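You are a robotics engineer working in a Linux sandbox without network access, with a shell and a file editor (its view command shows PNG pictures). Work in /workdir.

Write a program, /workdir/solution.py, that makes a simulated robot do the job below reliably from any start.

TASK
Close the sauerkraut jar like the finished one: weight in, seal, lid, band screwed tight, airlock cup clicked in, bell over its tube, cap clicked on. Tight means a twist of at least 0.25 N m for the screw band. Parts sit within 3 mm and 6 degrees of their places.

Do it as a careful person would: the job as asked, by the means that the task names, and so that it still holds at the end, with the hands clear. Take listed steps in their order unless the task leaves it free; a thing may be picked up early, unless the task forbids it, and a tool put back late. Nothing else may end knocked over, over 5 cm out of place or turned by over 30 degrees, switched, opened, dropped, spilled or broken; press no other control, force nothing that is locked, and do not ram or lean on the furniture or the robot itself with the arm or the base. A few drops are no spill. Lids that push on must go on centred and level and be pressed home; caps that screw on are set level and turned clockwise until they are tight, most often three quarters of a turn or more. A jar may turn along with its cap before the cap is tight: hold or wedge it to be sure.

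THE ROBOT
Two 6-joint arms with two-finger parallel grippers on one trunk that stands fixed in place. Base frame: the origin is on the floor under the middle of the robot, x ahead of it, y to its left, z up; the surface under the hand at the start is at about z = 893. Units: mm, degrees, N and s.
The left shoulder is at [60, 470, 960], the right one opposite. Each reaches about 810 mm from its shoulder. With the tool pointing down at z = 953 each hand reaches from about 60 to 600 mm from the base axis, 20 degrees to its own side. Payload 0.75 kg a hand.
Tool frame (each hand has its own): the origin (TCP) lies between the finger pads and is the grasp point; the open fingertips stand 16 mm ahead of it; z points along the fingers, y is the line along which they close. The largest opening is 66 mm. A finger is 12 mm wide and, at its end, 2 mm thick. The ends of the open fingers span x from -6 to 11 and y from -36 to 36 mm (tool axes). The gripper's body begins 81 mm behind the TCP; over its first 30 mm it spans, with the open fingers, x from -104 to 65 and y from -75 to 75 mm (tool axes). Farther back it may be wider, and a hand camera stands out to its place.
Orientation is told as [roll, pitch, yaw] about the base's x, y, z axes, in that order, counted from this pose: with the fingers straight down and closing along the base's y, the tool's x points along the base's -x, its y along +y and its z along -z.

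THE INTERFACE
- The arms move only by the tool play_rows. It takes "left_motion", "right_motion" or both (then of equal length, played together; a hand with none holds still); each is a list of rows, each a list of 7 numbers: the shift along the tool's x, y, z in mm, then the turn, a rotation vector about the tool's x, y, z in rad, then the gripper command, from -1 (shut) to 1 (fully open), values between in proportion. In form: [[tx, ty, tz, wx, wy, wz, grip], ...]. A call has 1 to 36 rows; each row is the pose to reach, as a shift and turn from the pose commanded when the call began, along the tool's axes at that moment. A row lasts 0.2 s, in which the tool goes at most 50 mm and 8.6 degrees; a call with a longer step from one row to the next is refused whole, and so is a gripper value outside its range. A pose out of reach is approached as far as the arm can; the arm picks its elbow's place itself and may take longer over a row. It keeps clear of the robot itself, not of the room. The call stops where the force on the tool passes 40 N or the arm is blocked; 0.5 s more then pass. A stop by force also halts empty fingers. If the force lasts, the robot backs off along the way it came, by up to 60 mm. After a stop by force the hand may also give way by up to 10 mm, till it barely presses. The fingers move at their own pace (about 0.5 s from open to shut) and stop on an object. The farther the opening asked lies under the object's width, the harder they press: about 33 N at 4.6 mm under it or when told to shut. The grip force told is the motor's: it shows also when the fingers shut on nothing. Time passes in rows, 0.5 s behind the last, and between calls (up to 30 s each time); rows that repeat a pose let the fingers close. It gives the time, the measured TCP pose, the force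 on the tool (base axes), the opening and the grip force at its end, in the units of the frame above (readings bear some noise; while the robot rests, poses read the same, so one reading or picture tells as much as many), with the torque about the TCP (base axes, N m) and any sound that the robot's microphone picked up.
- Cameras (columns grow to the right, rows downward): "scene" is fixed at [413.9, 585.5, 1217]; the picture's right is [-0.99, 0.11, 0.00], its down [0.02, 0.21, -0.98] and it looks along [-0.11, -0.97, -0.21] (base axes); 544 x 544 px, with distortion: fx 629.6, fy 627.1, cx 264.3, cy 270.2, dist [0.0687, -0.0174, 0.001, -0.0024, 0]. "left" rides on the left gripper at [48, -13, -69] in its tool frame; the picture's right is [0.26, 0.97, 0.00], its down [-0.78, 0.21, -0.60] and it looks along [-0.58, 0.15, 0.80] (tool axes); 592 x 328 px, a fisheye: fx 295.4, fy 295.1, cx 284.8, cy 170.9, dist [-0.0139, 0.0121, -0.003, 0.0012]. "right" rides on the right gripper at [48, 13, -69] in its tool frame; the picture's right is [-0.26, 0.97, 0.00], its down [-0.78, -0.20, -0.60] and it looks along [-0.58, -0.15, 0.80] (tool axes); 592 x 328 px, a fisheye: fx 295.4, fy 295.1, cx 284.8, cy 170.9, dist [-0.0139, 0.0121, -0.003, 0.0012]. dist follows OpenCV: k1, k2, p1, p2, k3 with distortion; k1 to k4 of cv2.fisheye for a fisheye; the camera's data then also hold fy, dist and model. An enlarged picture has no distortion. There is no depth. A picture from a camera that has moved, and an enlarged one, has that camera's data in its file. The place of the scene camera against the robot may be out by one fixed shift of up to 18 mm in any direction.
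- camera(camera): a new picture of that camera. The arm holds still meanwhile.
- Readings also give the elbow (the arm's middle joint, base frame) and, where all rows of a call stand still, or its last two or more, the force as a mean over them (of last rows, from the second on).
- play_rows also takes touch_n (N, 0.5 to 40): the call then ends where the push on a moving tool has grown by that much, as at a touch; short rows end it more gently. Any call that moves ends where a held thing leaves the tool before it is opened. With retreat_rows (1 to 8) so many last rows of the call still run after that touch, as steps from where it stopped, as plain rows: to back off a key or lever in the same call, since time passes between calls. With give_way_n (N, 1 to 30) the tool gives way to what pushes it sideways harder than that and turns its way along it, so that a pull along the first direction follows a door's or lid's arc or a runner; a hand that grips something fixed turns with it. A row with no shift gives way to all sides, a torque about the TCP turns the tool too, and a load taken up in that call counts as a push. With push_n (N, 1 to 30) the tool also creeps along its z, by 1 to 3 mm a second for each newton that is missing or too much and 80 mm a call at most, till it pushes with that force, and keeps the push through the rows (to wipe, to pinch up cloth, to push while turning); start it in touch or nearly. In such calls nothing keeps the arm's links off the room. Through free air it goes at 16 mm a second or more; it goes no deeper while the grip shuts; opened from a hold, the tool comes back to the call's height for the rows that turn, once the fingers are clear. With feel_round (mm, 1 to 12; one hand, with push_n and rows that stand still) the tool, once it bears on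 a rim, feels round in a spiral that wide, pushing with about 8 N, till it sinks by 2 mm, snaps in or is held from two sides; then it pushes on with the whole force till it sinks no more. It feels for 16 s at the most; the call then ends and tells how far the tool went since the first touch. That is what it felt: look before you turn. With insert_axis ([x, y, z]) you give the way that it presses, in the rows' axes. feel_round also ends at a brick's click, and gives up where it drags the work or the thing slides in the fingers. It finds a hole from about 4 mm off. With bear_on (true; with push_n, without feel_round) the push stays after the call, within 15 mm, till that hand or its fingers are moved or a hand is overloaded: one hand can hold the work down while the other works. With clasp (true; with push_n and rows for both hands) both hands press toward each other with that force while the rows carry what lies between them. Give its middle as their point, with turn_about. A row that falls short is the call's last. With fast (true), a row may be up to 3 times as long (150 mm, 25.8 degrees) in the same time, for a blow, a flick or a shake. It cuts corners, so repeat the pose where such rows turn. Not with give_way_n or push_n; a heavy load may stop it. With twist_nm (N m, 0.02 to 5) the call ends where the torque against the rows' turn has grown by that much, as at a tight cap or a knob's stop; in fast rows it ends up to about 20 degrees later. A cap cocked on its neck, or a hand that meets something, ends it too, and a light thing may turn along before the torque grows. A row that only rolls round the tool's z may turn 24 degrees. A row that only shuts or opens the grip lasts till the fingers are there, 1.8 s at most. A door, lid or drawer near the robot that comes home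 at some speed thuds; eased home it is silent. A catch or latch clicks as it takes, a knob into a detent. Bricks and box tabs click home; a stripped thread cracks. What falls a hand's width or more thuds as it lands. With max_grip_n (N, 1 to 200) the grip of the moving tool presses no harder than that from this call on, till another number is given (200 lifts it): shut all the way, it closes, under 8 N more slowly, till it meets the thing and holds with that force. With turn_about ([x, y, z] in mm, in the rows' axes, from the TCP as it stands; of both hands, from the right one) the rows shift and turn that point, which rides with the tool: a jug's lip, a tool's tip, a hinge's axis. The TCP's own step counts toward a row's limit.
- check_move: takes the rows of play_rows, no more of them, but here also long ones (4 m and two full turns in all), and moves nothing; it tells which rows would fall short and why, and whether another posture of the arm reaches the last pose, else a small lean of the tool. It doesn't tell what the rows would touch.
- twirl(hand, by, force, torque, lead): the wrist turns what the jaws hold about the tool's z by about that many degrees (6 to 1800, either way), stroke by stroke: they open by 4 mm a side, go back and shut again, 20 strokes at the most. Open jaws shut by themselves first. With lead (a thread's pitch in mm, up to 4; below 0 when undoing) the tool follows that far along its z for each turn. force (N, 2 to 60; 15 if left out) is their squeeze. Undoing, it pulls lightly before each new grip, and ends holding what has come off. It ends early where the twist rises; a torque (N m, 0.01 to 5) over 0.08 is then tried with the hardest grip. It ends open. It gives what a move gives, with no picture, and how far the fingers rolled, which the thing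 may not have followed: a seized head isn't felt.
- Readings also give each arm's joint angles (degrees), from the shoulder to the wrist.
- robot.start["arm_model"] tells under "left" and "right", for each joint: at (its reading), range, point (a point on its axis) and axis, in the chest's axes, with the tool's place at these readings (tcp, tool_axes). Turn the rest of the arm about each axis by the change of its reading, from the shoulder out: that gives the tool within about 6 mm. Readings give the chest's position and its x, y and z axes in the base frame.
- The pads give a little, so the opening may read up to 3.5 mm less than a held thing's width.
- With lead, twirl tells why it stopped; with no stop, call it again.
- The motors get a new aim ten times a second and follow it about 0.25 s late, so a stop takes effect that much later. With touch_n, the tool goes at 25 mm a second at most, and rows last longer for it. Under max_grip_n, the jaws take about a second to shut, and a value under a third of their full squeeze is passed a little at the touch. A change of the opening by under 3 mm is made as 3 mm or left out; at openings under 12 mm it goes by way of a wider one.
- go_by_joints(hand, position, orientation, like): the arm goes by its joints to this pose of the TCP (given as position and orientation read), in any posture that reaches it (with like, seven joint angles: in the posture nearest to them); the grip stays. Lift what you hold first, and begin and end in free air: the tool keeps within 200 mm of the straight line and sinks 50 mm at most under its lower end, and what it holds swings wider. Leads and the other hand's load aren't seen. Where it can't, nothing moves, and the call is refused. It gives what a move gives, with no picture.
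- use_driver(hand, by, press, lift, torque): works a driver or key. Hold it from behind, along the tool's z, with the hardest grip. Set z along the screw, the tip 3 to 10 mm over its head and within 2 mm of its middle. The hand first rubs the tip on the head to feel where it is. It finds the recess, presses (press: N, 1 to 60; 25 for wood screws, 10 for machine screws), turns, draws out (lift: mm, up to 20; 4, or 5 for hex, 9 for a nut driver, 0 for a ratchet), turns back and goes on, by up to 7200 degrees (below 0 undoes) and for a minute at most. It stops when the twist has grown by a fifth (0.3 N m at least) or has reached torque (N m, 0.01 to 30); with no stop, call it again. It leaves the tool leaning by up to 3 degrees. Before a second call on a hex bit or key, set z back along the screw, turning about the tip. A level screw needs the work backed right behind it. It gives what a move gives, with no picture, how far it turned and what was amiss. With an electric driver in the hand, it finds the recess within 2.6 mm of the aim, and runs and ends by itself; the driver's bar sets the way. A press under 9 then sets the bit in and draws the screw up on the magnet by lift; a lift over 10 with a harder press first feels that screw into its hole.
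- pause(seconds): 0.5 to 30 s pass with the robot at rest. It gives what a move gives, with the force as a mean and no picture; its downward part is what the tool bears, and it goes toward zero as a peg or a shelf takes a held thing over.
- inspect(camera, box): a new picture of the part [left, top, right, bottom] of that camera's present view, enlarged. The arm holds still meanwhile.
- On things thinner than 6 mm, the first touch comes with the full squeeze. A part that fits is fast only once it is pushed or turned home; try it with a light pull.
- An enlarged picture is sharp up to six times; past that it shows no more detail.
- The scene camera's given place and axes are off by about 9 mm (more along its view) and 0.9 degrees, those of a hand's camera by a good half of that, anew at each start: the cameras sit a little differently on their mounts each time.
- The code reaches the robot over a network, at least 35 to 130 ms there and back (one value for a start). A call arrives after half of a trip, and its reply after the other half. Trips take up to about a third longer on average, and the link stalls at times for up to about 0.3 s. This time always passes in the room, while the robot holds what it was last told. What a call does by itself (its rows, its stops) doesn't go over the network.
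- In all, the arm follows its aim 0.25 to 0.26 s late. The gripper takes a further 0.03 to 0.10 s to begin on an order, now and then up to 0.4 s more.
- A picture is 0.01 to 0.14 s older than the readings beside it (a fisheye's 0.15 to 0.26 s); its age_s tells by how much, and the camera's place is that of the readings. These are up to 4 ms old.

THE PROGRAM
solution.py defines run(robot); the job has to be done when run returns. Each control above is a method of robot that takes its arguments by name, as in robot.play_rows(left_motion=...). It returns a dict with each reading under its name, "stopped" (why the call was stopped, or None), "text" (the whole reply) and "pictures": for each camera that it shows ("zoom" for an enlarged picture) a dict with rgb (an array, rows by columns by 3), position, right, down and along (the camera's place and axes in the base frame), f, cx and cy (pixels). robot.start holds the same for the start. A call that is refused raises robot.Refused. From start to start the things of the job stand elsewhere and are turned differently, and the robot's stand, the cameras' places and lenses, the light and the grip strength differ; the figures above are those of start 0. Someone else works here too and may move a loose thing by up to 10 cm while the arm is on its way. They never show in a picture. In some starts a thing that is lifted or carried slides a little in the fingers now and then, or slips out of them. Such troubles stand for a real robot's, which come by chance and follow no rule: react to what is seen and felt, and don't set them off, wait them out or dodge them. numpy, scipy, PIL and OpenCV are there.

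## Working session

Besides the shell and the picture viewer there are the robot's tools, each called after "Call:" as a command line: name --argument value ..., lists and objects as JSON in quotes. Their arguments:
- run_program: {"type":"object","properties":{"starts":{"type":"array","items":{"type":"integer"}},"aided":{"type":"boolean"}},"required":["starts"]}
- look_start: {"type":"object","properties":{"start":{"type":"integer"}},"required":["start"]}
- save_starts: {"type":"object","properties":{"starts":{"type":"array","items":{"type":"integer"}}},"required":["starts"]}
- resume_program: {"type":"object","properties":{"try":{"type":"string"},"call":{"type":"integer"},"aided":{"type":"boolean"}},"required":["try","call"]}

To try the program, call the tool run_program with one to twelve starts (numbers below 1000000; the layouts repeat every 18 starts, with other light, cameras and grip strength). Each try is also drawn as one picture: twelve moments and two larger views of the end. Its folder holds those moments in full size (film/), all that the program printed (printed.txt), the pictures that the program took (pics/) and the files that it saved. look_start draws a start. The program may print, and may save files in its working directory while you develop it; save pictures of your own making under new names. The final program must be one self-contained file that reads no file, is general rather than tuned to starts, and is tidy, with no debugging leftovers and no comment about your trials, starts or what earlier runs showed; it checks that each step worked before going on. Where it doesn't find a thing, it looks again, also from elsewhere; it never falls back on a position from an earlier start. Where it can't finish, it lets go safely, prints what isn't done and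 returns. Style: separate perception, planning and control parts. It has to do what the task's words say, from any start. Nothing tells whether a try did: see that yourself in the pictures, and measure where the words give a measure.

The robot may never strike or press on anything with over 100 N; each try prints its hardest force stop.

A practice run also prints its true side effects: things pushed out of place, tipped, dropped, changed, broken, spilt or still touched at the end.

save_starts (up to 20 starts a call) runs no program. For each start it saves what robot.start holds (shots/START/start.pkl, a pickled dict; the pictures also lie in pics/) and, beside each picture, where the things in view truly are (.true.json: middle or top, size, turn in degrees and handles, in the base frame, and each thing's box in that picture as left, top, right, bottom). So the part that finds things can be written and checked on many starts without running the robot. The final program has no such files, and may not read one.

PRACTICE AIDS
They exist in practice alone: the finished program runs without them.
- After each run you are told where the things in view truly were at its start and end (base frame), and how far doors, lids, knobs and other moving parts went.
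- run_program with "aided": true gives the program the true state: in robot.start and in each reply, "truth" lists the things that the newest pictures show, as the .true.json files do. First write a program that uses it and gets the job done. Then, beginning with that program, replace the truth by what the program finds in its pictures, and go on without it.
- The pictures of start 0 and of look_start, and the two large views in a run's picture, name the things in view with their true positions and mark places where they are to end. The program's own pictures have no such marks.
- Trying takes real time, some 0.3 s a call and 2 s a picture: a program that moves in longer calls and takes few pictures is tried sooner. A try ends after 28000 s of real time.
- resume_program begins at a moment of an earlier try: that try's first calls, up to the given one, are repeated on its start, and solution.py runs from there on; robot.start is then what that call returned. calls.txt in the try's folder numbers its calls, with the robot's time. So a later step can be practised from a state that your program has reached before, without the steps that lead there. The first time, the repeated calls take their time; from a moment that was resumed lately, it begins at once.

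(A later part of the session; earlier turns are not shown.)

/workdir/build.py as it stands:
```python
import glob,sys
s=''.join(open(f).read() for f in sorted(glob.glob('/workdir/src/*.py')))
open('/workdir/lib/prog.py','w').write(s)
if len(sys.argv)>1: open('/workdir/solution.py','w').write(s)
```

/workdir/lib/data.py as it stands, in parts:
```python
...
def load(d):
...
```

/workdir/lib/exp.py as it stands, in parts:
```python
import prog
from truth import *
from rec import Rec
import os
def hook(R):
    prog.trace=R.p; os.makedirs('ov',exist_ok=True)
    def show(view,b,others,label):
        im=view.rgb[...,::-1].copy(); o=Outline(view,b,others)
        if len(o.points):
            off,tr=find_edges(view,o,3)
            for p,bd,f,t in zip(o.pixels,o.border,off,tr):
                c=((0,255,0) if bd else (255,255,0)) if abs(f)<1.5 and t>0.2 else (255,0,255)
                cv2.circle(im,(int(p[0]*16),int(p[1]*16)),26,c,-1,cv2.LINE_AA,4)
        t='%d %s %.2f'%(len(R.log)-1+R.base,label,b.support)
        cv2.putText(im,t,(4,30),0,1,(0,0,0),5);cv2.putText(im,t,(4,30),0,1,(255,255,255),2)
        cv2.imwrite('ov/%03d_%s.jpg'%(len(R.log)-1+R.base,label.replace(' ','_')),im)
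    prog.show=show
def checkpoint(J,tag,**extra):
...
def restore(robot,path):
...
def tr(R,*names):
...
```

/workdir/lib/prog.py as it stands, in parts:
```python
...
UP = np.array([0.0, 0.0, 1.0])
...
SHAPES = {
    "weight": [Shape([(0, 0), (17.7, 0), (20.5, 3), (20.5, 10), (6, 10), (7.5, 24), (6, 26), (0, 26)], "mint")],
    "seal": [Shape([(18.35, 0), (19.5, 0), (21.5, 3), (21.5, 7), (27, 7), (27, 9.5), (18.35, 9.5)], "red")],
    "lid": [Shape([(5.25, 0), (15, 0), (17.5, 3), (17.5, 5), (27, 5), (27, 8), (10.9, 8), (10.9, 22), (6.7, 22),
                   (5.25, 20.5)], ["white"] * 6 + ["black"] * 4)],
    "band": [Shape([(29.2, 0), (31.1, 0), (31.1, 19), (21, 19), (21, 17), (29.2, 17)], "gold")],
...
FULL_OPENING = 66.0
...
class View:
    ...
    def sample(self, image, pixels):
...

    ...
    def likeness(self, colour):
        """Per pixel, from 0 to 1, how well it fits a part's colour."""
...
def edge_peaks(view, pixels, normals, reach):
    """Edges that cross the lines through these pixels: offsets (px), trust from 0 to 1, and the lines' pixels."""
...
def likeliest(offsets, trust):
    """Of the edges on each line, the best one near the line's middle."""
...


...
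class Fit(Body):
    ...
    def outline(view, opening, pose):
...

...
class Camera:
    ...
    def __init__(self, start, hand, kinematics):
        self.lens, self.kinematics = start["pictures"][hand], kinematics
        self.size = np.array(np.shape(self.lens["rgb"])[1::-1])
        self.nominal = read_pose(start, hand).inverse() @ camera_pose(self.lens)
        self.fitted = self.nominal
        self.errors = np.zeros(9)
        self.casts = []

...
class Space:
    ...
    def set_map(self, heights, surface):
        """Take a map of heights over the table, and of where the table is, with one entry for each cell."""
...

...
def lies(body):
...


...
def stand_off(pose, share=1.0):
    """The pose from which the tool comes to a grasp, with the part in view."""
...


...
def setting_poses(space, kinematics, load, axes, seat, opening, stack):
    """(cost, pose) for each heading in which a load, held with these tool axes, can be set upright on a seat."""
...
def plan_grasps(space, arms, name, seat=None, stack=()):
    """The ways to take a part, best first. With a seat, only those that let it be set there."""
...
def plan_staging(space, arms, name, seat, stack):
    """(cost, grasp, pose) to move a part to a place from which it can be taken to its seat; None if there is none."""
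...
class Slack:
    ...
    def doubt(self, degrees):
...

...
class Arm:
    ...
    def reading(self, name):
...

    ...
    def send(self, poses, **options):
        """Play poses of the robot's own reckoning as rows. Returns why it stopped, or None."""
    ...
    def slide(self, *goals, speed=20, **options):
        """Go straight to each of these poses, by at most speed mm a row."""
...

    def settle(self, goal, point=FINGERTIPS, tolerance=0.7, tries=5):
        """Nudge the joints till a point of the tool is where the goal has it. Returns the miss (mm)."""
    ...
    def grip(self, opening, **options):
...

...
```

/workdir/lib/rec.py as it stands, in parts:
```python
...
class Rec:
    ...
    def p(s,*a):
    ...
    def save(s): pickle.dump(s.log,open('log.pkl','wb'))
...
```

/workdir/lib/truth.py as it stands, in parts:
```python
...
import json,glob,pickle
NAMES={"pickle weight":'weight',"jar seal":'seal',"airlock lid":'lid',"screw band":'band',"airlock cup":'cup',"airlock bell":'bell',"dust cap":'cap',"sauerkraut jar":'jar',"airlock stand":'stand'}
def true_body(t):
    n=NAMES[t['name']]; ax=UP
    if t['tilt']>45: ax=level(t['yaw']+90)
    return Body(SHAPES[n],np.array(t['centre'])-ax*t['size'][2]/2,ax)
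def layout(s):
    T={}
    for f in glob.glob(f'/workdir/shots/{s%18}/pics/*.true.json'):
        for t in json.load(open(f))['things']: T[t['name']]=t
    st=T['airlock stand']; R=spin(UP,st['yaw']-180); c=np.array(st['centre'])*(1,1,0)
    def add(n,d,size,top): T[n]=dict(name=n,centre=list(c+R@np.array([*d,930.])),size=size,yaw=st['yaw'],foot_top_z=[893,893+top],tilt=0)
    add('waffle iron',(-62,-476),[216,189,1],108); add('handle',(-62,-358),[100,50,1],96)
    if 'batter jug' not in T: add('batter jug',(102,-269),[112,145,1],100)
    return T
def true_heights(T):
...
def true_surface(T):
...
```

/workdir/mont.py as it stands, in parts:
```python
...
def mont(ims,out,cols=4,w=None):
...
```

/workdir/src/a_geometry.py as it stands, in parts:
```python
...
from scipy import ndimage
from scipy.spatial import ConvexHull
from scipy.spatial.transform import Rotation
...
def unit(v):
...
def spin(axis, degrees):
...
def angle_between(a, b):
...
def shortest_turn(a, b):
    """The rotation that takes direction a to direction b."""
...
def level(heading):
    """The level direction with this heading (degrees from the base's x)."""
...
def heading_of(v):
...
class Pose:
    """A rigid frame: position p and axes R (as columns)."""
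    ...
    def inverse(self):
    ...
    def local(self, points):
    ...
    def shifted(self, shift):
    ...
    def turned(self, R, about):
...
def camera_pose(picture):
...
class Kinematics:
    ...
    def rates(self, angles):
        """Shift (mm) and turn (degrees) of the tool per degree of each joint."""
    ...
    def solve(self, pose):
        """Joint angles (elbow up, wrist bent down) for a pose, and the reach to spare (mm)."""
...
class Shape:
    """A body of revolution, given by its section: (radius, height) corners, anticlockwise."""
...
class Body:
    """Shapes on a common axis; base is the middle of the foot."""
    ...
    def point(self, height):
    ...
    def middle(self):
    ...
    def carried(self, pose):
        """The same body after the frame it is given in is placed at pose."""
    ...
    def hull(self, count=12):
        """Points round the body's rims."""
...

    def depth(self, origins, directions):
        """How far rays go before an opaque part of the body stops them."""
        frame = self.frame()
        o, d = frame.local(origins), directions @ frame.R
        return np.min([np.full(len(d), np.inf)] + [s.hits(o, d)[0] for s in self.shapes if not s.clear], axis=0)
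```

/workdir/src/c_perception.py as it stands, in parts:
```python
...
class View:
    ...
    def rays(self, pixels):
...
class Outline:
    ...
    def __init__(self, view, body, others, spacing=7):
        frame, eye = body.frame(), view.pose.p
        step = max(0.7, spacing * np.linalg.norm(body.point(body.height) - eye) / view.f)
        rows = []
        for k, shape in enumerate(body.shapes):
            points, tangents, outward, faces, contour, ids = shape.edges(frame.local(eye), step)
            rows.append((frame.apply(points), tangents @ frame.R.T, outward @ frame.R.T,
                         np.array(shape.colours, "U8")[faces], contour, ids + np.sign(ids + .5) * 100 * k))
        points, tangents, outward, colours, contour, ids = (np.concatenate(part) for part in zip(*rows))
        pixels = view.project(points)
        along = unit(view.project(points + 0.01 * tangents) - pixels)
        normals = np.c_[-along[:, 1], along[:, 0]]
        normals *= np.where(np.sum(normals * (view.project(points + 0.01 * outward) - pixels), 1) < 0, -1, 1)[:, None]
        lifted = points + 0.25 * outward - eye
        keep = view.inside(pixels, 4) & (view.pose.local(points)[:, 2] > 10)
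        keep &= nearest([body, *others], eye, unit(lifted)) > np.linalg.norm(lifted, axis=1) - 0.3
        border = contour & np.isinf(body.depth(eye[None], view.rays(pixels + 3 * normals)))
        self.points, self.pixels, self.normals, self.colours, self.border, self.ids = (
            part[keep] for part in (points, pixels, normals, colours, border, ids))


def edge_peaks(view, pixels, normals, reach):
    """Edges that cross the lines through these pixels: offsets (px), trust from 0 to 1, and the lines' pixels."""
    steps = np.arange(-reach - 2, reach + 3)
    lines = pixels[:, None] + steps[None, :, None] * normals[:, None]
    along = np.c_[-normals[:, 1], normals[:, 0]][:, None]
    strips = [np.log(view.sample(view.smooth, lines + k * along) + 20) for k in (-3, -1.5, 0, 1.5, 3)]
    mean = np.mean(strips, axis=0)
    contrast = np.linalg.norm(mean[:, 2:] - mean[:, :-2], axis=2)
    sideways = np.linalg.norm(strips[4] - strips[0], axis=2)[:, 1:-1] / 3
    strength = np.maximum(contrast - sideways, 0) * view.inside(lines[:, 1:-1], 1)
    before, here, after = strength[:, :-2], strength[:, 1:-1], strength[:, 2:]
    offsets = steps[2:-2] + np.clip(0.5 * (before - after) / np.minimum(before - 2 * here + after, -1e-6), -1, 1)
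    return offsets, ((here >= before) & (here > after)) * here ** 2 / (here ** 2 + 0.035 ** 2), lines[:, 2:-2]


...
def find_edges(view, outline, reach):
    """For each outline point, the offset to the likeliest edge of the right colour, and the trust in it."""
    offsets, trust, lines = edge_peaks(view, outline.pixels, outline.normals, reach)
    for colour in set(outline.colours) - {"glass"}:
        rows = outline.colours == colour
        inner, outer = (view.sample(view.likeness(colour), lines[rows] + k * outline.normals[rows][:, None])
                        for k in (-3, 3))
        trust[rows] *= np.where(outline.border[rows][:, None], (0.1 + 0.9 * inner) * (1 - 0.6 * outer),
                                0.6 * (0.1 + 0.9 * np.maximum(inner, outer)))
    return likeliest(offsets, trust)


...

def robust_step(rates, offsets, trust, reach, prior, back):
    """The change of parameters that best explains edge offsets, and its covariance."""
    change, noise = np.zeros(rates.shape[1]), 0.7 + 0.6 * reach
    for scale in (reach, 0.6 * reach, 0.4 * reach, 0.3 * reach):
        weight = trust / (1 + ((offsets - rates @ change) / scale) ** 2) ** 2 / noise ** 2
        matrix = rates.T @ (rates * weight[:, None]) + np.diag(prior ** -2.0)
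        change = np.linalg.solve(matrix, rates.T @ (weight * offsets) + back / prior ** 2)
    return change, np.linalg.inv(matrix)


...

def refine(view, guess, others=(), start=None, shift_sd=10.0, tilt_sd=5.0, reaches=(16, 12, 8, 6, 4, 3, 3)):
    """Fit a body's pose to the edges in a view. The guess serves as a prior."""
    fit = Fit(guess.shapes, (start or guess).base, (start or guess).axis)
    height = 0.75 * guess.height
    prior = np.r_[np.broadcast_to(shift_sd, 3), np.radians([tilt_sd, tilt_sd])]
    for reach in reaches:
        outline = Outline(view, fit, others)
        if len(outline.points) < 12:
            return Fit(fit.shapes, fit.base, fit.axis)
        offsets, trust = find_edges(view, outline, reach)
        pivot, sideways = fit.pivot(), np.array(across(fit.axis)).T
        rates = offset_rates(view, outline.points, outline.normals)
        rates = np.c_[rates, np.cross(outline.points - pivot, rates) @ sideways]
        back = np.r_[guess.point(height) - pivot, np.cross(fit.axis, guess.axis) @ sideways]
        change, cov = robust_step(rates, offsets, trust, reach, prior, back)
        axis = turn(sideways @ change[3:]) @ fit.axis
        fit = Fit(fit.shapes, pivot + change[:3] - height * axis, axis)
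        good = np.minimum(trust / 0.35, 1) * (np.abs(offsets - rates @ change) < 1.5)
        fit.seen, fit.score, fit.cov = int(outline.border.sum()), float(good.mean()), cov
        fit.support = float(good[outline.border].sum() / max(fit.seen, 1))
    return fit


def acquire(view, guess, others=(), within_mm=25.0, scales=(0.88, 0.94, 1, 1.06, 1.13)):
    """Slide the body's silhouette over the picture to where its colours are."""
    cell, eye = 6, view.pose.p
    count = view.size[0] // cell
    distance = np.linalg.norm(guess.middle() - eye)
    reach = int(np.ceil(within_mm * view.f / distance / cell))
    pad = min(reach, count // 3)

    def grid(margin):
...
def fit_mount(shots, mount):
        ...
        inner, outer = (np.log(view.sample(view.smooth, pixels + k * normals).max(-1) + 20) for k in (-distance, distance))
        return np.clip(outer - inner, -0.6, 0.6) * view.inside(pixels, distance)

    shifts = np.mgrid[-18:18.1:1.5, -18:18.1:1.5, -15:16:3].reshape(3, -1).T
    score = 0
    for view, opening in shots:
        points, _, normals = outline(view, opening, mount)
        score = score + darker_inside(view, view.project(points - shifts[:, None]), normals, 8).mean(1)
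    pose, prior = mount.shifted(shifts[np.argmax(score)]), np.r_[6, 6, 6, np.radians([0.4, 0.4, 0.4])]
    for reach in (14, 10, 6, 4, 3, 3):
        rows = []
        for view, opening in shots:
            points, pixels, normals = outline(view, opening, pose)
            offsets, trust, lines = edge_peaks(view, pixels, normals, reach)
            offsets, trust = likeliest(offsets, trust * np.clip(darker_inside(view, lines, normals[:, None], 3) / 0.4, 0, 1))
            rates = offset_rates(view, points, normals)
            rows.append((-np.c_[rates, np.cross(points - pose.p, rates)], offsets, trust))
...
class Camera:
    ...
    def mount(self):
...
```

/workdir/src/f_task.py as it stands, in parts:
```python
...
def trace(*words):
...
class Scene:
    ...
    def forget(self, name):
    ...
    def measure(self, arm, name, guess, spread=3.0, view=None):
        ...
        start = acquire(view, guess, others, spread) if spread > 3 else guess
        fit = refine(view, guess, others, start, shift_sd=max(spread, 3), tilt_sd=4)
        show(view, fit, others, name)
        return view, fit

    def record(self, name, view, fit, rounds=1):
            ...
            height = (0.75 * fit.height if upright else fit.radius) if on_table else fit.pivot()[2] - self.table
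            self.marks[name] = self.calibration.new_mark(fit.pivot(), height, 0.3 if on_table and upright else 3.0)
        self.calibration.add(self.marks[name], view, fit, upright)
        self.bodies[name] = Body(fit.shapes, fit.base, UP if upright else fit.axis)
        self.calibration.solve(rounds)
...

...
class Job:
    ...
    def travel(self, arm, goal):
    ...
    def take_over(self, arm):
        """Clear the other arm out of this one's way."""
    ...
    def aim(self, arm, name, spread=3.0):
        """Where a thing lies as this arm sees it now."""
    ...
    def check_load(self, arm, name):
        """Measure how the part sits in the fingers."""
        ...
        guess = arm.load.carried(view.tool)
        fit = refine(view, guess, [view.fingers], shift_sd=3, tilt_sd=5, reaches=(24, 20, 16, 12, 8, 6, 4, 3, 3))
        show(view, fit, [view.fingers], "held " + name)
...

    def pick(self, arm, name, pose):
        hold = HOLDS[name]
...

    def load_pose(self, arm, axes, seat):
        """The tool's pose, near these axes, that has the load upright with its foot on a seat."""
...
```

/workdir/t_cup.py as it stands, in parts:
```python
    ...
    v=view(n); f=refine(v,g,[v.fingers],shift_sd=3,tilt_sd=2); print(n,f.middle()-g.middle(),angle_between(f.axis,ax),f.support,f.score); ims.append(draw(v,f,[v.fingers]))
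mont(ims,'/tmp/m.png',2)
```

```bash
cd /workdir; cat > /tmp/c.py <<'E'
import sys; sys.path.insert(0,'/workdir/lib'); sys.path.insert(0,'/workdir')
from truth import *
from mont import mont
ims=[]
for s in range(18):
    st=pickle.load(open(f'/workdir/shots/{s}/start.pkl','rb')); best=None
    for cam in('scene','left','right'):
        for t in json.load(open(f'/workdir/shots/{s}/pics/000_{cam}.true.json'))['things']:
            if t['name']=='airlock cup' and best is None: best=(cam,t)
    if not best: ims.append(np.zeros((200,260,3),np.uint8)); continue
    cam,t=best; p=st['pictures'][cam]; im=np.array(p['rgb'])[...,::-1]; l,tp,r,b=t['box']; cx,cy=(l+r)//2,(tp+b)//2
    im=cv2.copyMakeBorder(np.ascontiguousarray(im),80,80,80,80,cv2.BORDER_CONSTANT)[cy+80-40:cy+80+40,cx+80-52:cx+80+52]; im=cv2.resize(im,(260,200),interpolation=cv2.INTER_CUBIC)
    B=true_body(t); C=camera_pose(p); q=C.local([B.base,B.point(65)]); q=q[:,:2]/q[:,2:]; d=unit(q[0]-q[1])
    cv2.arrowedLine(im,(40,30),tuple((np.array([40,30])+25*d).astype(int).tolist()),(0,0,255),2,tipLength=.4); cv2.putText(im,str(s),(200,24),0,.8,(255,0,255),2); ims.append(im)
mont(ims,'/tmp/m.png',6)
E
python3 /tmp/c.py
```

```text
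(no output)
```

View /tmp/m.png

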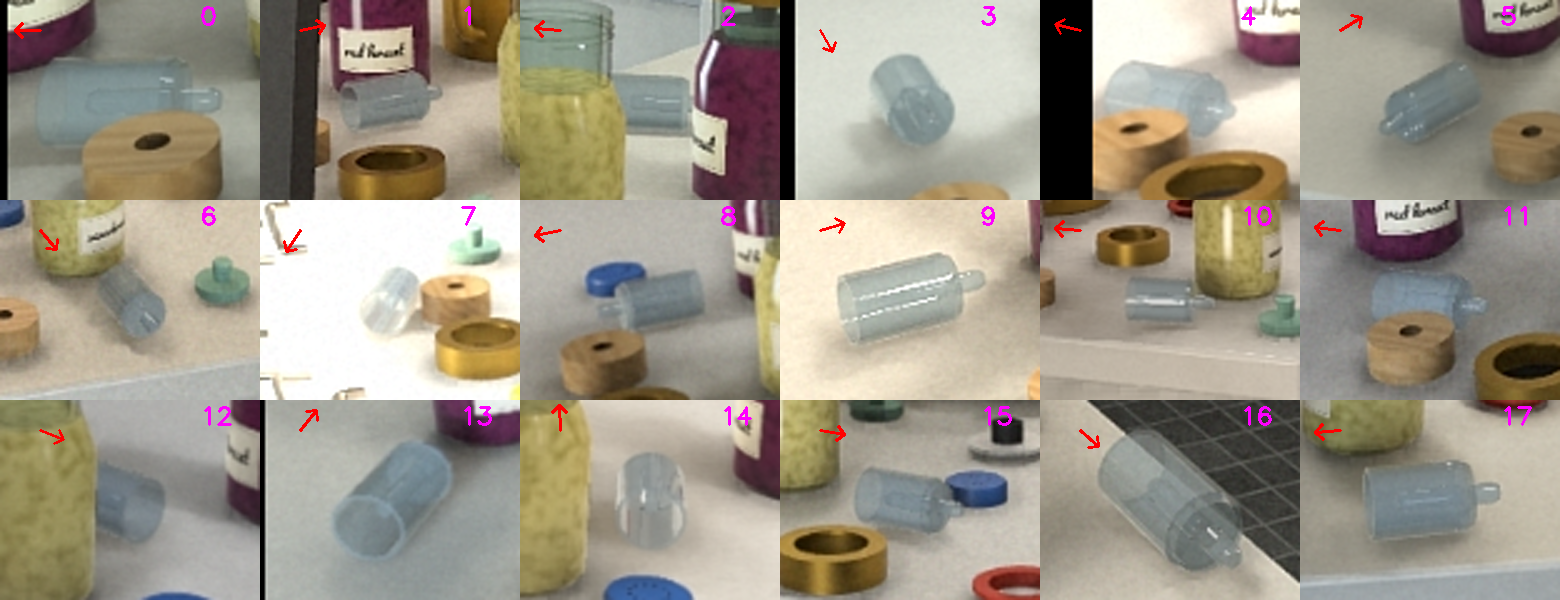

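```bash
cd /workdir; python3 - <<'E'
s=open('lib/truth.py').read()
s=s.replace("ax=level(t['yaw']+90)","ax=level(t['yaw']+(-90 if t.get('flip') else 90))").replace("    st=T['airlock stand']; R=","    T['airlock cup']['flip']=s%18 in(0,4,5,10,11,17)\n    st=T['airlock stand']; R=")
open('lib/truth.py','w').write(s)
s=open('src/f_task.py').read()
i=s.index('    def pick(self'); j=s.index('    def load_pose')
s=s[:i]+'''    def pick(self, name, grasp):
        arm, hold = grasp.arm, grasp.hold
        self.take_over(arm)
        arm.grip(hold.opening, max_grip_n=200)
        self.travel(arm, stand_off(grasp.pose(self.bodies[name])))
        arm.slide(stand_off(grasp.pose(self.aim(arm, name, 8)), 0.45), speed=12)
        body = self.aim(arm, name)
        pose = grasp.pose(body)
        arm.settle(stand_off(pose, 0.45), tolerance=1.0)
        arm.slide(pose, speed=5)
        trace("settled", arm.settle(pose))
        arm.grip(0, max_grip_n=hold.squeeze)
        trace("grip", arm.width, arm.reading("finger_force"))
        arm.load = body.carried(arm.pose.inverse())
        self.scene.forget(name)
        arm.slide(arm.pose.shifted(20 * UP), speed=8)
        self.check_load(arm, name)

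    def put_down(self, arm, name, pose, opening):
        """Lay the load on the table, with the tool near this pose."""
        held = arm.load.carried(pose)
        resting = unit(held.axis * (1, 1, 0)) if lies(held) else UP
        pose = pose.turned(shortest_turn(held.axis, resting), held.middle())
        pose = pose.shifted((self.scene.table + 0.5 - arm.load.carried(pose).hull(24)[:, 2].min()) * UP)
        self.travel(arm, pose.shifted(20 * UP))
        arm.slide(pose, speed=5)
        arm.settle(pose, arm.load.middle(), tolerance=1.0)
        self.bodies[name], arm.load = arm.load.carried(pose), None
        arm.grip(opening, max_grip_n=200)
        arm.slide(stand_off(pose), speed=10)
        self.aim(arm, name, 8)

'''+s[j:]
open('src/f_task.py','w').write(s)
E
python3 build.py; python3 t_plan.py | egrep '^(0|4|5|10|11|17) '
cat > solution.py <<'E'
import sys; sys.path.insert(0,'/workdir/lib')
from exp import *
def run(robot):
    R,J,x=restore(robot,'016_start3/ck_tight.pkl'); arm,hd=J.arms
    try:
        T=layout(3); J.space.set_map(true_heights(T),true_surface(T)); J.bodies['cup']=true_body(T['airlock cup'])
        arm.grip(66,max_grip_n=200); arm.slide(arm.pose.shifted(50*UP),speed=10)
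        hd.grip(66); hd.slide(hd.pose@Pose((0,0,-70)),speed=12)
        jar=J.bodies['jar']; J.scene.forget('band'); J.scene.forget('lid'); J.bodies['band']=Body(SHAPES['band'],jar.point(113.5)); J.bodies['lid']=Body(SHAPES['lid'],jar.point(122.5))
        b=J.aim(arm,'band',8); jar.base[:2]=b.base[:2]; J.bodies['lid'].base[:2]=b.base[:2]; seat=jar.point(129.3)
        c,g,pose=plan_staging(J.space,J.arms,'cup',seat,J.stack)
        J.pick('cup',g); tr(R,'cup'); J.put_down(g.arm,'cup',pose,g.hold.opening); tr(R,'cup')
        checkpoint(J,'staged')
        g=plan_grasps(J.space,J.arms,'cup',seat,J.stack)[0]; a=g.arm; R.p(g.cost,g.relative.R)
        J.pick('cup',g); tr(R,'cup')
        c,P=setting_poses(J.space,a.kinematics,a.load,a.pose.R,seat,a.width,J.stack)[0]
        R.p(c,a.kinematics.solve(P)[0])
        J.travel(a,J.load_pose(a,P.R,jar.point(170)))
        J.check_load(a,'cup'); tr(R,'cup','jar'); R.p('est',a.load.carried(a.pose).middle()-jar.base)
        b=J.aim(a,'band',8); l=J.aim(a,'lid',3); R.p(b.base,l.base)
        checkpoint(J,'cupover',P=P,b=b)
    finally: R.save()
E
```

```text
0 [698, 654] [-138, 129] stand -0 NONE | NONE 0.6s
4 [576, 813] [-126, 146] stand 0 NONE | NONE 0.7s
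5 [666, 792] [104, 26] stand 40 NONE | (13, '  7.2 l slant -24 lean 39 along 8 cam stem', array([375.,  98.])) 1.9s
10 [483, 686] [-124, 124] stand 74   4.7 l slant  24 lean 29 along 45 cam stem | (12, '  3.2 l slant  24 lean 29 along 45 cam stem', array([456., 122.])) 3.4s
11 [568, 799] [-138, 132] stand 2 NONE | NONE 0.7s
17 [472, 705] [-130, 119] stand 73   4.7 l slant  24 lean 29 along 45 cam stem | (12, '  0.0 l slant -24 lean 24 along 8 cam mouth', array([324.,  87.])) 3.0s
```

Call:
resume_program --try "016_start3" --call 257 --aided true

```text
start 3: the program crashed; ended at 396 s after 30 calls; force stops 0; side effects: none; picture: runs/018_start3/film.png
truly, at the start (base frame, mm): sauerkraut jar middle [422.0, 113.0, 955.0], turned -100.0 degrees; pickle weight middle [326.0, 250.0, 906.0], turned -129.0 degrees; jar seal middle [331.0, 138.0, 898.0], turned -113.0 degrees; airlock lid middle [383.0, -54.0, 904.0], turned -52.0 degrees; airlock bell middle [478.0, -59.0, 908.0], turned 94.0 degrees; screw band middle [441.0, 209.0, 902.0], turned -158.0 degrees; airlock cup middle [660.0, 183.0, 910.0], turned -98.0 degrees; dust cap middle [427.0, 27.0, 899.0], turned 156.0 degrees; waffle iron lid middle [470.0, -248.0, 982.0], turned to -0.0 degrees (shut 0.0, open 100.0); waffle iron dial middle [528.0, -162.0, 929.0], turned to 0.0 degrees (shut 0.0, open 90.0); airlock stand middle [532.0, 210.0, 903.0], turned -180.0 degrees; waffle iron middle [470.0, -265.0, 929.0], turned -180.0 degrees; finished kraut jar middle [620.0, 70.0, 992.0], turned -135.0 degrees; batter jug middle [634.0, -59.0, 943.0], turned 110.0 degrees
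truly, at the end (base frame, mm): sauerkraut jar middle [425.0, 114.0, 955.0], turned -97.0 degrees; pickle weight middle [427.0, 114.0, 996.0], turned -137.0 degrees; airlock lid middle [424.0, 114.0, 1026.0], turned -31.0 degrees; airlock bell middle [478.0, -59.0, 908.0], turned 94.0 degrees; screw band middle [425.0, 114.0, 1016.0], turned 18.0 degrees; airlock cup middle [328.0, 105.0, 910.0], turned -34.0 degrees; dust cap middle [427.0, 27.0, 899.0], turned 156.0 degrees; airlock stand middle [532.0, 210.0, 903.0], turned -180.0 degrees; finished kraut jar middle [620.0, 70.0, 992.0], turned -135.0 degrees; top baking drawer middle [540.0, 56.0, 743.0], slid to 0.0 (shut 0.0, open 392.0); waffle iron lid middle [470.0, -248.0, 982.0], turned to -0.0 degrees (shut 0.0, open 100.0); batter jug middle [634.0, -59.0, 943.0], turned 110.0 degrees; waffle iron middle [470.0, -265.0, 929.0], turned -180.0 degrees
truly, parts that move: waffle iron lid turns from 0 (shut) to 100 (open) degrees: -0 at the start, -0 to -0 on the way, -0 at the end; waffle iron dial turns from 0 (shut) to 90 (open) degrees: 0 at the start, 0 to 0 on the way, 0 at the end; top baking drawer slides from 0 (shut) to 392 (open) mm: 0 at the start, 0 to 0 on the way, 0 at the end; second baking drawer slides from 0 (shut) to 392 (open) mm: 0 at the start, 0 to 0 on the way, 0 at the end
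Traceback (most recent call last):
  File "solution.py", line 14, in run
    g=plan_grasps(J.space,J.arms,'cup',seat,J.stack)[0]; a=g.arm; R.p(g.cost,g.relative.R)
      ~~~~~~~~~~~~~~~~~~~~~~~~~~~~~~~~~~~~~~~~~~~~~~^^^
IndexError: list index out of range
```

```bash
cd /workdir; d=$(ls -d runs/* | tail -1); cat $d/out.txt | cut -c1-250; tail -5 $d/printed.txt; python3 mont.py /tmp/m.png 6 290 $d/ov/*
```

```text
[262] aim band [ 1.61  1.72 -0.52] tilt 0.48 sup 0.79 0.86 227 [0.05 0.08 0.21]
[267] aim cup [ 7.5  -2.05 -5.17] tilt 2.96 sup 0.53 0.38 165 [1.01 0.13 0.7 ]
[269] aim cup [ 1.09  1.03 -0.43] tilt 1.75 sup 0.47 0.34 263 [0.36 0.08 0.19]
[277] settled 0.7
[278] grip 8.0 21.9
[280] load cup [-0.55  1.69 -2.47] turned 2.66 sup 0.3 0.27 91 [1.07 0.1  0.55] [0.5  0.39] w 8.0
[280]   TRUE cup [241.  71.] z [ 9. 54.] tilt 90 yaw -95.0
[287] aim cup [-0.46  8.66 -5.8 ] tilt 3.86 sup 0.47 0.39 235 [0.31 0.5  0.42]
[287]   TRUE cup [-97.  -9.] z [-3. 37.] tilt 90 yaw -34.0
[287] CHECKPOINT staged 287
  File "solution.py", line 14, in run
    g=plan_grasps(J.space,J.arms,'cup',seat,J.stack)[0]; a=g.arm; R.p(g.cost,g.relative.R)
      ~~~~~~~~~~~~~~~~~~~~~~~~~~~~~~~~~~~~~~~~~~~~~~^^^
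IndexError: list index out of range
```

View /tmp/m.png

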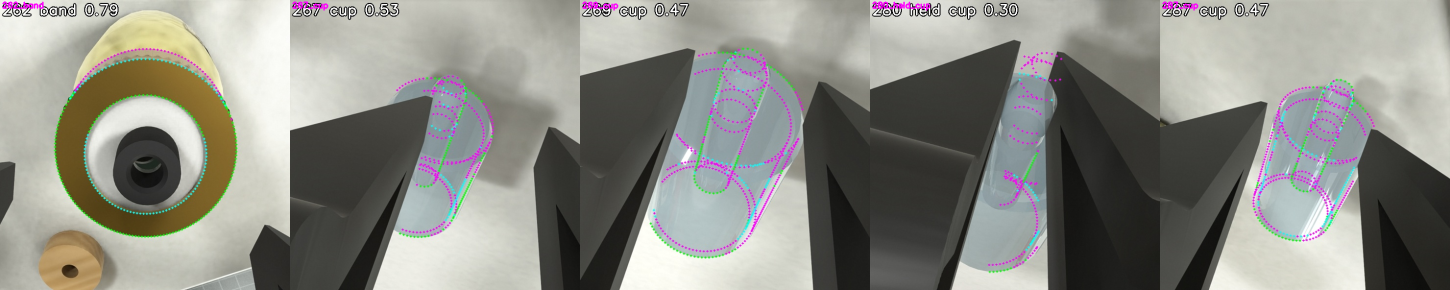

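```bash
cd /workdir; python3 - <<'E'
s=open('src/c_perception.py').read()
s=s.replace('''matrix = rates.T @ (rates * weight[:, None]) + np.diag(prior ** -2.0)
        change = np.linalg.solve(matrix, rates.T @ (weight * offsets) + back / prior ** 2)''','''matrix = rates.T @ (rates * weight[:, None]) + prior
        change = np.linalg.solve(matrix, rates.T @ (weight * offsets) + prior @ back)''')
s=s.replace("pose, prior = mount.shifted(shifts[np.argmax(score)]), np.r_[6, 6, 6, np.radians([0.4, 0.4, 0.4])]","pose, prior = mount.shifted(shifts[np.argmax(score)]), np.diag(np.r_[6, 6, 6, np.radians([0.4, 0.4, 0.4])] ** -2)")
s=s.replace('''def refine(view, guess, others=(), start=None, shift_sd=10.0, tilt_sd=5.0, reaches=(16, 12, 8, 6, 4, 3, 3)):
    """Fit a body's pose to the edges in a view. The guess serves as a prior."""''','''class Doubt:
    """How far a guess may be off: shifts (mm) along some axes and turns (degrees) about them."""

    def __init__(self, shift, tilt, axes=np.eye(3)):
        self.shift = axes @ np.diag(np.broadcast_to(shift, 3) ** -2.0) @ axes.T
        self.tilt = axes @ np.diag(np.radians(np.broadcast_to(tilt, 3)) ** -2.0) @ axes.T

    def weights(self, sideways):
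        return block_diag(self.shift, sideways.T @ self.tilt @ sideways)


def refine(view, guess, doubt, others=(), start=None, reaches=(16, 12, 8, 6, 4, 3, 3)):
    """Fit a body's pose to the edges in a view. The guess serves as a prior."""''')
s=s.replace("    prior = np.r_[np.broadcast_to(shift_sd, 3), np.radians([tilt_sd, tilt_sd])]\n","")
s=s.replace("robust_step(rates, offsets, trust, reach, prior, back)\n        axis","robust_step(rates, offsets, trust, reach, doubt.weights(sideways), back)\n        axis")
s=s.replace("border = contour & np.isinf(body.depth(eye[None], view.rays(pixels + 3 * normals)))","border = contour & np.isinf(body.depth(eye[None], view.rays(pixels + 3 * normals), clear=True))")
open('src/c_perception.py','w').write(s)
s=open('src/a_geometry.py').read()
s=s.replace("from scipy.spatial import ConvexHull","from scipy.linalg import block_diag\nfrom scipy.spatial import ConvexHull")
s=s.replace('''    def depth(self, origins, directions):
        """How far rays go before an opaque part of the body stops them."""''','''    def depth(self, origins, directions, clear=False):
        """How far rays go before an opaque part of the body stops them, or with clear, any part."""''').replace("for s in self.shapes if not s.clear], axis=0)","for s in self.shapes if clear or not s.clear], axis=0)")
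open('src/a_geometry.py','w').write(s)
E
python3 build.py
cat > t_cup.py <<'E'
import sys; sys.path.insert(0,'lib')
from exp import *
from mont import mont
J,_,_,_=pickle.load(open('runs/018_start3/ck_staged.pkl','rb')); cam=J.arms[0].camera
def view(run,n,w):
    r=pickle.load(open(f'runs/{run}/log.pkl','rb'))[n-257][2]; t=[t for t in r['truth'] if t['name']=='airlock cup'][0]; return cam.view(r['pictures']['zoom'],w),true_body(t)
D=[view('017_start3',268,48),view('017_start3',270,48),view('018_start3',267,24),view('018_start3',269,24),view('018_start3',287,24)]
full=SHAPES['cup']; outer=[Shape([(0,0),(3.5,0),(5,4),(5,15.2),(17,15.2),(17,65),(0,65)],'ice',clear=True)]
opaque=[Shape(outer[0].corners,'ice')]
rng=np.random.default_rng(0)
for name,S in(('full',full),('outer',outer),('opaque',opaque)):
  for v,T in D:
    E=[]
    for k in range(8):
        ax=spin(UP,rng.normal()*3)@T.axis; g=Body(S,T.middle()+rng.normal(size=3)*(2,2,1)-32.5*ax,ax)
        f=refine(v,g,Doubt((4,4,1.5),(.7,.7,6)),[v.fingers],reaches=(24,20,16,12,8,6,4,3,3)); E.append(np.r_[f.middle()-T.middle(),heading_of(f.axis)-heading_of(T.axis),f.support,f.score])
    E=np.array(E); print(name,np.median(E,0).round(2),E.std(0).round(2),E[np.argmax(E[:,5])].round(2))
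E
python3 t_cup.py
```

```text
full [ 3.66 -0.35 -1.7   0.44  0.78  0.48] [0.09 0.02 0.05 0.02 0.   0.  ] [ 3.73 -0.36 -1.72  0.45  0.78  0.49]
full [ 3.26 -0.29 -1.61  0.39  0.45  0.33] [0.11 0.01 0.08 0.01 0.   0.  ] [ 3.35 -0.3  -1.69  0.4   0.45  0.34]
full [ 0.37 -1.12  0.76 -1.28  0.42  0.35] [0.52 0.1  0.89 0.1  0.02 0.02] [ 0.42 -1.02 -1.08 -1.08  0.4   0.38]
full [ 0.98 -0.05 -1.4   0.35  0.48  0.46] [1.45 0.23 0.55 0.56 0.1  0.09] [ 0.76 -0.02 -1.26  0.34  0.49  0.46]
full [ 1.    1.82 -2.09 -0.35  0.4   0.44] [0.9  1.89 0.97 0.55 0.1  0.08] [ 1.11  2.   -2.26 -0.35  0.4   0.45]
outer [ 3.76 -0.34 -1.59  0.54  0.7   0.55] [0.23 0.13 0.26 0.34 0.08 0.04] [ 4.36 -0.52 -2.01  0.31  0.85  0.61]
outer [ 2.29 -0.08 -0.6   0.93  0.21  0.2 ] [2.51 0.63 1.37 2.14 0.1  0.04] [ 3.19 -0.27 -1.53  0.4   0.46  0.31]
outer [ 0.81 -1.22 -0.21 -1.28  0.4   0.35] [1.41 0.23 0.93 0.41 0.06 0.01] [-1.2  -0.83  0.55 -1.29  0.35  0.37]
outer [-0.14 -1.18 -0.47 -2.37  0.27  0.29] [0.99 1.22 0.98 1.76 0.04 0.06] [ 0.27 -1.19 -1.07 -2.16  0.27  0.31]
outer [ 0.37  1.11 -1.25  0.31  0.3   0.3 ] [0.99 1.23 1.08 1.29 0.08 0.04] [ 0.42  0.96 -1.23 -0.16  0.4   0.38]
opaque [ 3.71 -0.32 -1.65  0.54  0.79  0.71] [0.16 0.05 0.12 0.06 0.04 0.03] [ 3.92 -0.37 -1.77  0.49  0.83  0.73]
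opaque [ 3.35 -0.28 -1.61  0.4   0.45  0.37] [0.21 0.18 0.21 0.55 0.08 0.05] [ 3.22 -0.27 -1.55  0.4   0.46  0.38]
opaque [ 0.64 -1.4   0.97 -2.    0.4   0.38] [0.83 0.18 0.6  0.75 0.03 0.03] [ 1.12 -1.23  0.57 -1.38  0.45  0.42]
opaque [ 0.92 -1.26 -0.55 -2.52  0.33  0.28] [1.18 0.61 0.88 1.47 0.08 0.09] [ 0.47  0.04 -1.09  0.37  0.47  0.52]
opaque [-0.06 -0.1   0.1  -2.23  0.23  0.24] [1.27 2.11 0.69 3.16 0.08 0.04] [-0.88  1.25 -0.16  2.62  0.31  0.31]
```

```bash
cd /workdir; python3 - <<'E'
s=open('t_cup.py').read()
i=s.index("for name,S in")
s=s[:i]+'''import prog
def fe(view, outline, reach):
    offsets, trust, lines = edge_peaks(view, outline.pixels, outline.normals, reach)
    c=.035*np.sqrt(trust/(1-trust+1e-9)); trust=c*c/(c*c+H*H)
    inner, outer = (view.sample(view.likeness('ice'), lines + k * outline.normals[:, None]) for k in (-3, 3))
    trust*=np.where(outline.border[:,None],(F+(1-F)*inner)*(1-.6*outer),.6*(F+(1-F)*np.maximum(inner,outer)))
    return likeliest(offsets,trust)
prog.find_edges=fe
for H,F in((.035,.6),(.018,.6),(.018,1),(.01,.6)):
  for v,T in D:
    E=[]
    for k in range(8):
        ax=spin(UP,rng.normal()*3)@T.axis; g=Body(full,T.middle()+rng.normal(size=3)*(2,2,1)-32.5*ax,ax)
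        f=refine(v,g,Doubt((4,4,1.5),(.7,.7,6)),[v.fingers],reaches=(24,20,16,12,8,6,4,3,3)); E.append(np.r_[f.middle()-T.middle(),heading_of(f.axis)-heading_of(T.axis),f.support,f.score])
    E=np.array(E); print(H,F,np.median(E,0).round(2),E.std(0)[:4].round(1),E[np.argmax(E[:,5])].round(2))
'''
open('t_cup.py','w').write(s)
E
python3 t_cup.py
```

```text
0.035 0.6 [ 3.53 -0.33 -1.61  0.41  0.86  0.5 ] [0.1 0.1 0.3 0.2] [ 3.74 -0.33 -1.71  0.53  0.87  0.51]
0.035 0.6 [ 3.27 -0.29 -1.61  0.4   0.75  0.42] [0.6 0.1 0.  0. ] [ 1.56 -0.09 -1.5   0.26  0.68  0.49]
0.035 0.6 [ 0.58 -0.97  0.7  -1.28  0.51  0.36] [0.8 0.2 1.2 0.6] [ 1.16 -0.68 -1.64  0.02  0.66  0.51]
0.035 0.6 [ 1.13 -0.09 -1.49  0.3   0.77  0.52] [0.8 0.1 0.1 0. ] [ 0.95 -0.09 -1.39  0.23  0.77  0.52]
0.035 0.6 [ 1.03  1.91 -2.17 -0.32  0.73  0.53] [0.5 1.3 0.7 0.5] [ 1.14  2.09 -2.34 -0.31  0.73  0.54]
0.018 0.6 [ 3.59 -0.32 -1.67  0.51  0.8   0.56] [1.  0.1 0.3 0.2] [ 1.68 -0.07 -1.92  0.57  0.71  0.6 ]
0.018 0.6 [ 2.31 -0.19 -1.36  0.23  0.72  0.48] [1.7 0.2 0.4 0.2] [ 1.58 -0.09 -1.52  0.26  0.7   0.58]
0.018 0.6 [ 0.2  -1.07 -0.78 -1.2   0.48  0.43] [1.2 1.1 1.1 2.2] [ 1.18 -0.66 -1.65  0.07  0.68  0.58]
0.018 0.6 [ 0.13 -0.63 -0.83 -1.65  0.4   0.34] [1.  1.2 0.8 1.6] [ 1.06 -0.07 -1.45  0.35  0.8   0.61]
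0.018 0.6 [ 1.06  1.95 -2.22 -0.32  0.76  0.59] [0.5 1.  0.3 0.4] [ 1.26  2.26 -2.53 -0.31  0.74  0.6 ]
0.018 1 [ 1.48 -0.1  -1.67  0.45  0.73  0.59] [1.  0.1 0.4 0.2] [ 0.6   0.01 -1.38  0.34  0.74  0.61]
0.018 1 [ 1.65 -0.09 -1.49  0.28  0.73  0.48] [1.8 0.2 0.3 0.2] [ 1.68 -0.1  -1.6   0.29  0.73  0.59]
0.018 1 [ 1.02 -0.79  0.22 -0.1   0.57  0.41] [2.6 0.3 1.3 0.1] [ 1.12 -0.68 -1.61 -0.02  0.69  0.58]
0.018 1 [ 1.15 -0.21 -1.51  0.29  0.81  0.45] [2.3 0.7 0.6 1.3] [ 1.19 -0.11 -1.53  0.28  0.81  0.61]
0.018 1 [ 1.07  1.96 -2.23 -0.46  0.65  0.54] [0.9 2.2 1.  1.4] [ 1.06  1.94 -2.2  -0.38  0.75  0.6 ]
0.01 0.6 [ 3.09 -0.33 -1.72  0.51  0.82  0.6 ] [1.  0.2 0.2 0.5] [ 1.7  -0.08 -1.93  0.56  0.73  0.65]
0.01 0.6 [ 2.78 -0.1  -1.69  0.22  0.72  0.5 ] [1.5 0.9 0.4 1.3] [ 1.47 -0.09 -1.44  0.22  0.73  0.64]
0.01 0.6 [ 0.16 -1.   -0.93 -1.18  0.47  0.5 ] [1.4 0.3 1.2 0.4] [ 1.14 -0.65 -1.64  0.08  0.71  0.64]
0.01 0.6 [ 0.52 -0.41 -1.05 -0.3   0.62  0.48] [1.5 0.5 0.7 1.2] [ 1.   -0.06 -1.41  0.36  0.83  0.67]
0.01 0.6 [ 1.1   1.97 -2.23 -0.3   0.77  0.63] [0.9 0.5 0.6 1.1] [ 1.11  2.02 -2.29 -0.3   0.78  0.65]
```

```bash
cd /workdir; python3 - <<'E'
s=open('src/c_perception.py').read()
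s=s.replace('def edge_peaks(view, pixels, normals, reach):','def edge_peaks(view, pixels, normals, reach, faint=0.035):').replace("(here ** 2 + 0.035 ** 2)","(here ** 2 + faint ** 2)")
s=s.replace('''    offsets, trust, lines = edge_peaks(view, outline.pixels, outline.normals, reach)
''','''    faint, floor = (0.018, 0.6) if "ice" in outline.colours else (0.035, 0.1)
    offsets, trust, lines = edge_peaks(view, outline.pixels, outline.normals, reach, faint)
''').replace('''(0.1 + 0.9 * inner) * (1 - 0.6 * outer),
                                0.6 * (0.1 + 0.9 * np.maximum(inner, outer)))''','''(floor + (1 - floor) * inner) * (1 - 0.6 * outer),
                                0.6 * (floor + (1 - floor) * np.maximum(inner, outer)))''')
s=s.replace('''def acquire(''','''def best_fit(view, guess, doubt, others=(), start=None, thorough=False):
    """Fit a body; if the fit is weak, or where asked, also from some places nearby."""
    scale = view.f / np.linalg.norm(guess.middle() - view.pose.p)
    reach = int(np.clip(3.5 * scale, 12, 26))
    best = refine(view, guess, doubt, others, start, (reach, 3 * reach // 4, reach // 2, 6, 4, 3, 3))
    if thorough or best.support < 0.6:
        along = unit(guess.middle() - view.pose.p)
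        for way in (best.axis, unit(np.cross(best.axis, along) + 1e-6), 1.5 * along):
            for side in (-2, 2):
                fit = refine(view, guess, doubt, others, Body(best.shapes, best.base + side * way, best.axis), (8, 6, 4, 3, 3))
                best = max(best, fit, key=lambda entry: entry.score)
    return best


def acquire(''')
open('src/c_perception.py','w').write(s)
s=open('src/f_task.py').read()
s=s.replace('''        fit = refine(view, guess, others, start, shift_sd=max(spread, 3), tilt_sd=4)
''','''        doubt = Doubt((spread, spread, 0.5 * spread), (1, 1, 8)) if lies(guess) else Doubt(spread, 4)
        fit = best_fit(view, guess, doubt, others, start, thorough=name == "cup")
''')
s=s.replace('''fit = refine(view, guess, [view.fingers], shift_sd=3, tilt_sd=5, reaches=(24, 20, 16, 12, 8, 6, 4, 3, 3))''','''fit = best_fit(view, guess, Doubt((3, 0.7, 3), (2, 6, 2), view.tool.R), [view.fingers], thorough=name == "cup")''')
s=s.replace("0.3 if on_table and upright else 3.0)","0.3 if on_table else 3.0)").replace("UP if upright else fit.axis)","UP if upright else fit.axis * (1, 1, 0))")
s=s.replace('''        arm.grip(hold.opening, max_grip_n=200)
        self.travel(arm, stand_off(grasp.pose(self.bodies[name])))
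        arm.slide(stand_off(grasp.pose(self.aim(arm, name, 8)), 0.45), speed=12)
        body = self.aim(arm, name)
        pose = grasp.pose(body)
''','''        arm.grip(FULL_OPENING, max_grip_n=200)
        self.travel(arm, stand_off(grasp.pose(self.bodies[name])))
        body = self.aim(arm, name, 8)
        arm.opening = max(hold.opening, 2 * body.radius + 6 if body.radius < 25 else 0)
        arm.slide(stand_off(grasp.pose(body), 0.45), speed=12)
        body = self.aim(arm, name)
        pose, arm.opening = grasp.pose(body), hold.opening
''').replace('''        arm.slide(stand_off(pose), speed=10)
        self.aim(arm, name, 8)''','''        arm.slide(stand_off(pose), speed=10)
        arm.grip(FULL_OPENING)
        self.aim(arm, name, 8)''')
open('src/f_task.py','w').write(s)
E
python3 build.py
cat > solution.py <<'E'
import sys; sys.path.insert(0,'/workdir/lib')
from exp import *
def run(robot):
    R,J,x=restore(robot,'018_start3/ck_staged.pkl'); arm,hd=J.arms
    try:
        jar=J.bodies['jar']; seat=jar.point(129.3); J.scene.forget('cup'); J.bodies['cup']=true_body(R.truth['airlock cup']); arm.grip(66); J.aim(arm,'cup',8)
        g=plan_grasps(J.space,J.arms,'cup',seat,J.stack)[0]; a=g.arm; R.p(g.cost,g.relative.R)
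        J.pick('cup',g); tr(R,'cup')
        c,P=setting_poses(J.space,a.kinematics,a.load,a.pose.R,seat,a.width,J.stack)[0]
        R.p(c,a.kinematics.solve(P)[0])
        J.travel(a,J.load_pose(a,P.R,jar.point(170)))
        J.check_load(a,'cup'); tr(R,'cup','jar'); R.p('est',a.load.carried(a.pose).middle()-jar.base)
        b=J.aim(a,'band',8); l=J.aim(a,'lid',3); R.p(b.base,l.base)
        Q=J.load_pose(a,P.R,b.point(35)); a.slide(Q); a.settle(Q,a.load.base); J.check_load(a,'cup'); b=J.aim(a,'band',3); tr(R,'cup'); 
        Q=J.load_pose(a,P.R,b.point(35)); a.settle(Q,a.load.base)
        checkpoint(J,'cupover',P=P,b=b)
        for h in np.arange(32,0,-2.):
            T=J.load_pose(a,P.R,b.point(h)); c=a.command; 
            s=a.send([c.shifted(-2*UP)]*2); L=a.load.carried(a.pose)
            R.p('down',h,L.base-b.base,angle_between(L.axis,UP),a.reading('contact_force'),a.width,s,[l for l in a.reply['text'].split('\n') if 'sound' in l or 'heard' in l],[k for k in a.reply if 'sound' in k])
            if h%6==2: J.robot.inspect(camera=a.hand,box=[150,20,450,320]); tr(R,'cup','jar')
    finally: R.save()
E
```

```text
(no output)
```

Call:
resume_program --try "018_start3" --call 287 --aided true

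```text
start 3: the program ran to its end; ended at 468 s after 57 calls; force stops 0; side effects: pk cup is still touched; picture: runs/019_start3/film.png
truly, at the start (base frame, mm): sauerkraut jar middle [422.0, 113.0, 955.0], turned -100.0 degrees; pickle weight middle [326.0, 250.0, 906.0], turned -129.0 degrees; jar seal middle [331.0, 138.0, 898.0], turned -113.0 degrees; airlock lid middle [383.0, -54.0, 904.0], turned -52.0 degrees; airlock bell middle [478.0, -59.0, 908.0], turned 94.0 degrees; screw band middle [441.0, 209.0, 902.0], turned -158.0 degrees; airlock cup middle [660.0, 183.0, 910.0], turned -98.0 degrees; dust cap middle [427.0, 27.0, 899.0], turned 156.0 degrees; waffle iron lid middle [470.0, -248.0, 982.0], turned to -0.0 degrees (shut 0.0, open 100.0); waffle iron dial middle [528.0, -162.0, 929.0], turned to 0.0 degrees (shut 0.0, open 90.0); airlock stand middle [532.0, 210.0, 903.0], turned -180.0 degrees; waffle iron middle [470.0, -265.0, 929.0], turned -180.0 degrees; finished kraut jar middle [620.0, 70.0, 992.0], turned -135.0 degrees; batter jug middle [634.0, -59.0, 943.0], turned 110.0 degrees
truly, at the end (base frame, mm): sauerkraut jar middle [425.0, 114.0, 955.0], turned -97.0 degrees; pickle weight middle [427.0, 114.0, 996.0], turned -137.0 degrees; airlock lid middle [424.0, 114.0, 1026.0], turned -31.0 degrees; airlock bell middle [478.0, -59.0, 908.0], turned 94.0 degrees; screw band middle [425.0, 114.0, 1016.0], turned 18.0 degrees; airlock cup middle [424.0, 115.0, 1056.0], turned 162.0 degrees; dust cap middle [427.0, 27.0, 899.0], turned 156.0 degrees; airlock stand middle [532.0, 210.0, 903.0], turned -180.0 degrees; finished kraut jar middle [620.0, 70.0, 992.0], turned -135.0 degrees; batter jug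 middle [634.0, -59.0, 943.0], turned 110.0 degrees; waffle iron dial middle [528.0, -162.0, 929.0], turned to 0.0 degrees (shut 0.0, open 90.0); waffle iron lid middle [470.0, -248.0, 982.0], turned to -0.0 degrees (shut 0.0, open 100.0); top baking drawer middle [540.0, 56.0, 743.0], slid to 0.0 (shut 0.0, open 392.0); waffle iron middle [470.0, -265.0, 929.0], turned -180.0 degrees; bean measure middle [809.0, -60.0, 923.0], turned 0.0 degrees
truly, parts that move: waffle iron lid turns from 0 (shut) to 100 (open) degrees: -0 at the start, -0 to -0 on the way, -0 at the end; waffle iron dial turns from 0 (shut) to 90 (open) degrees: 0 at the start, 0 to 0 on the way, 0 at the end; top baking drawer slides from 0 (shut) to 392 (open) mm: 0 at the start, 0 to 0 on the way, 0 at the end; second baking drawer slides from 0 (shut) to 392 (open) mm: 0 at the start, 0 to 0 on the way, 0 at the end
```

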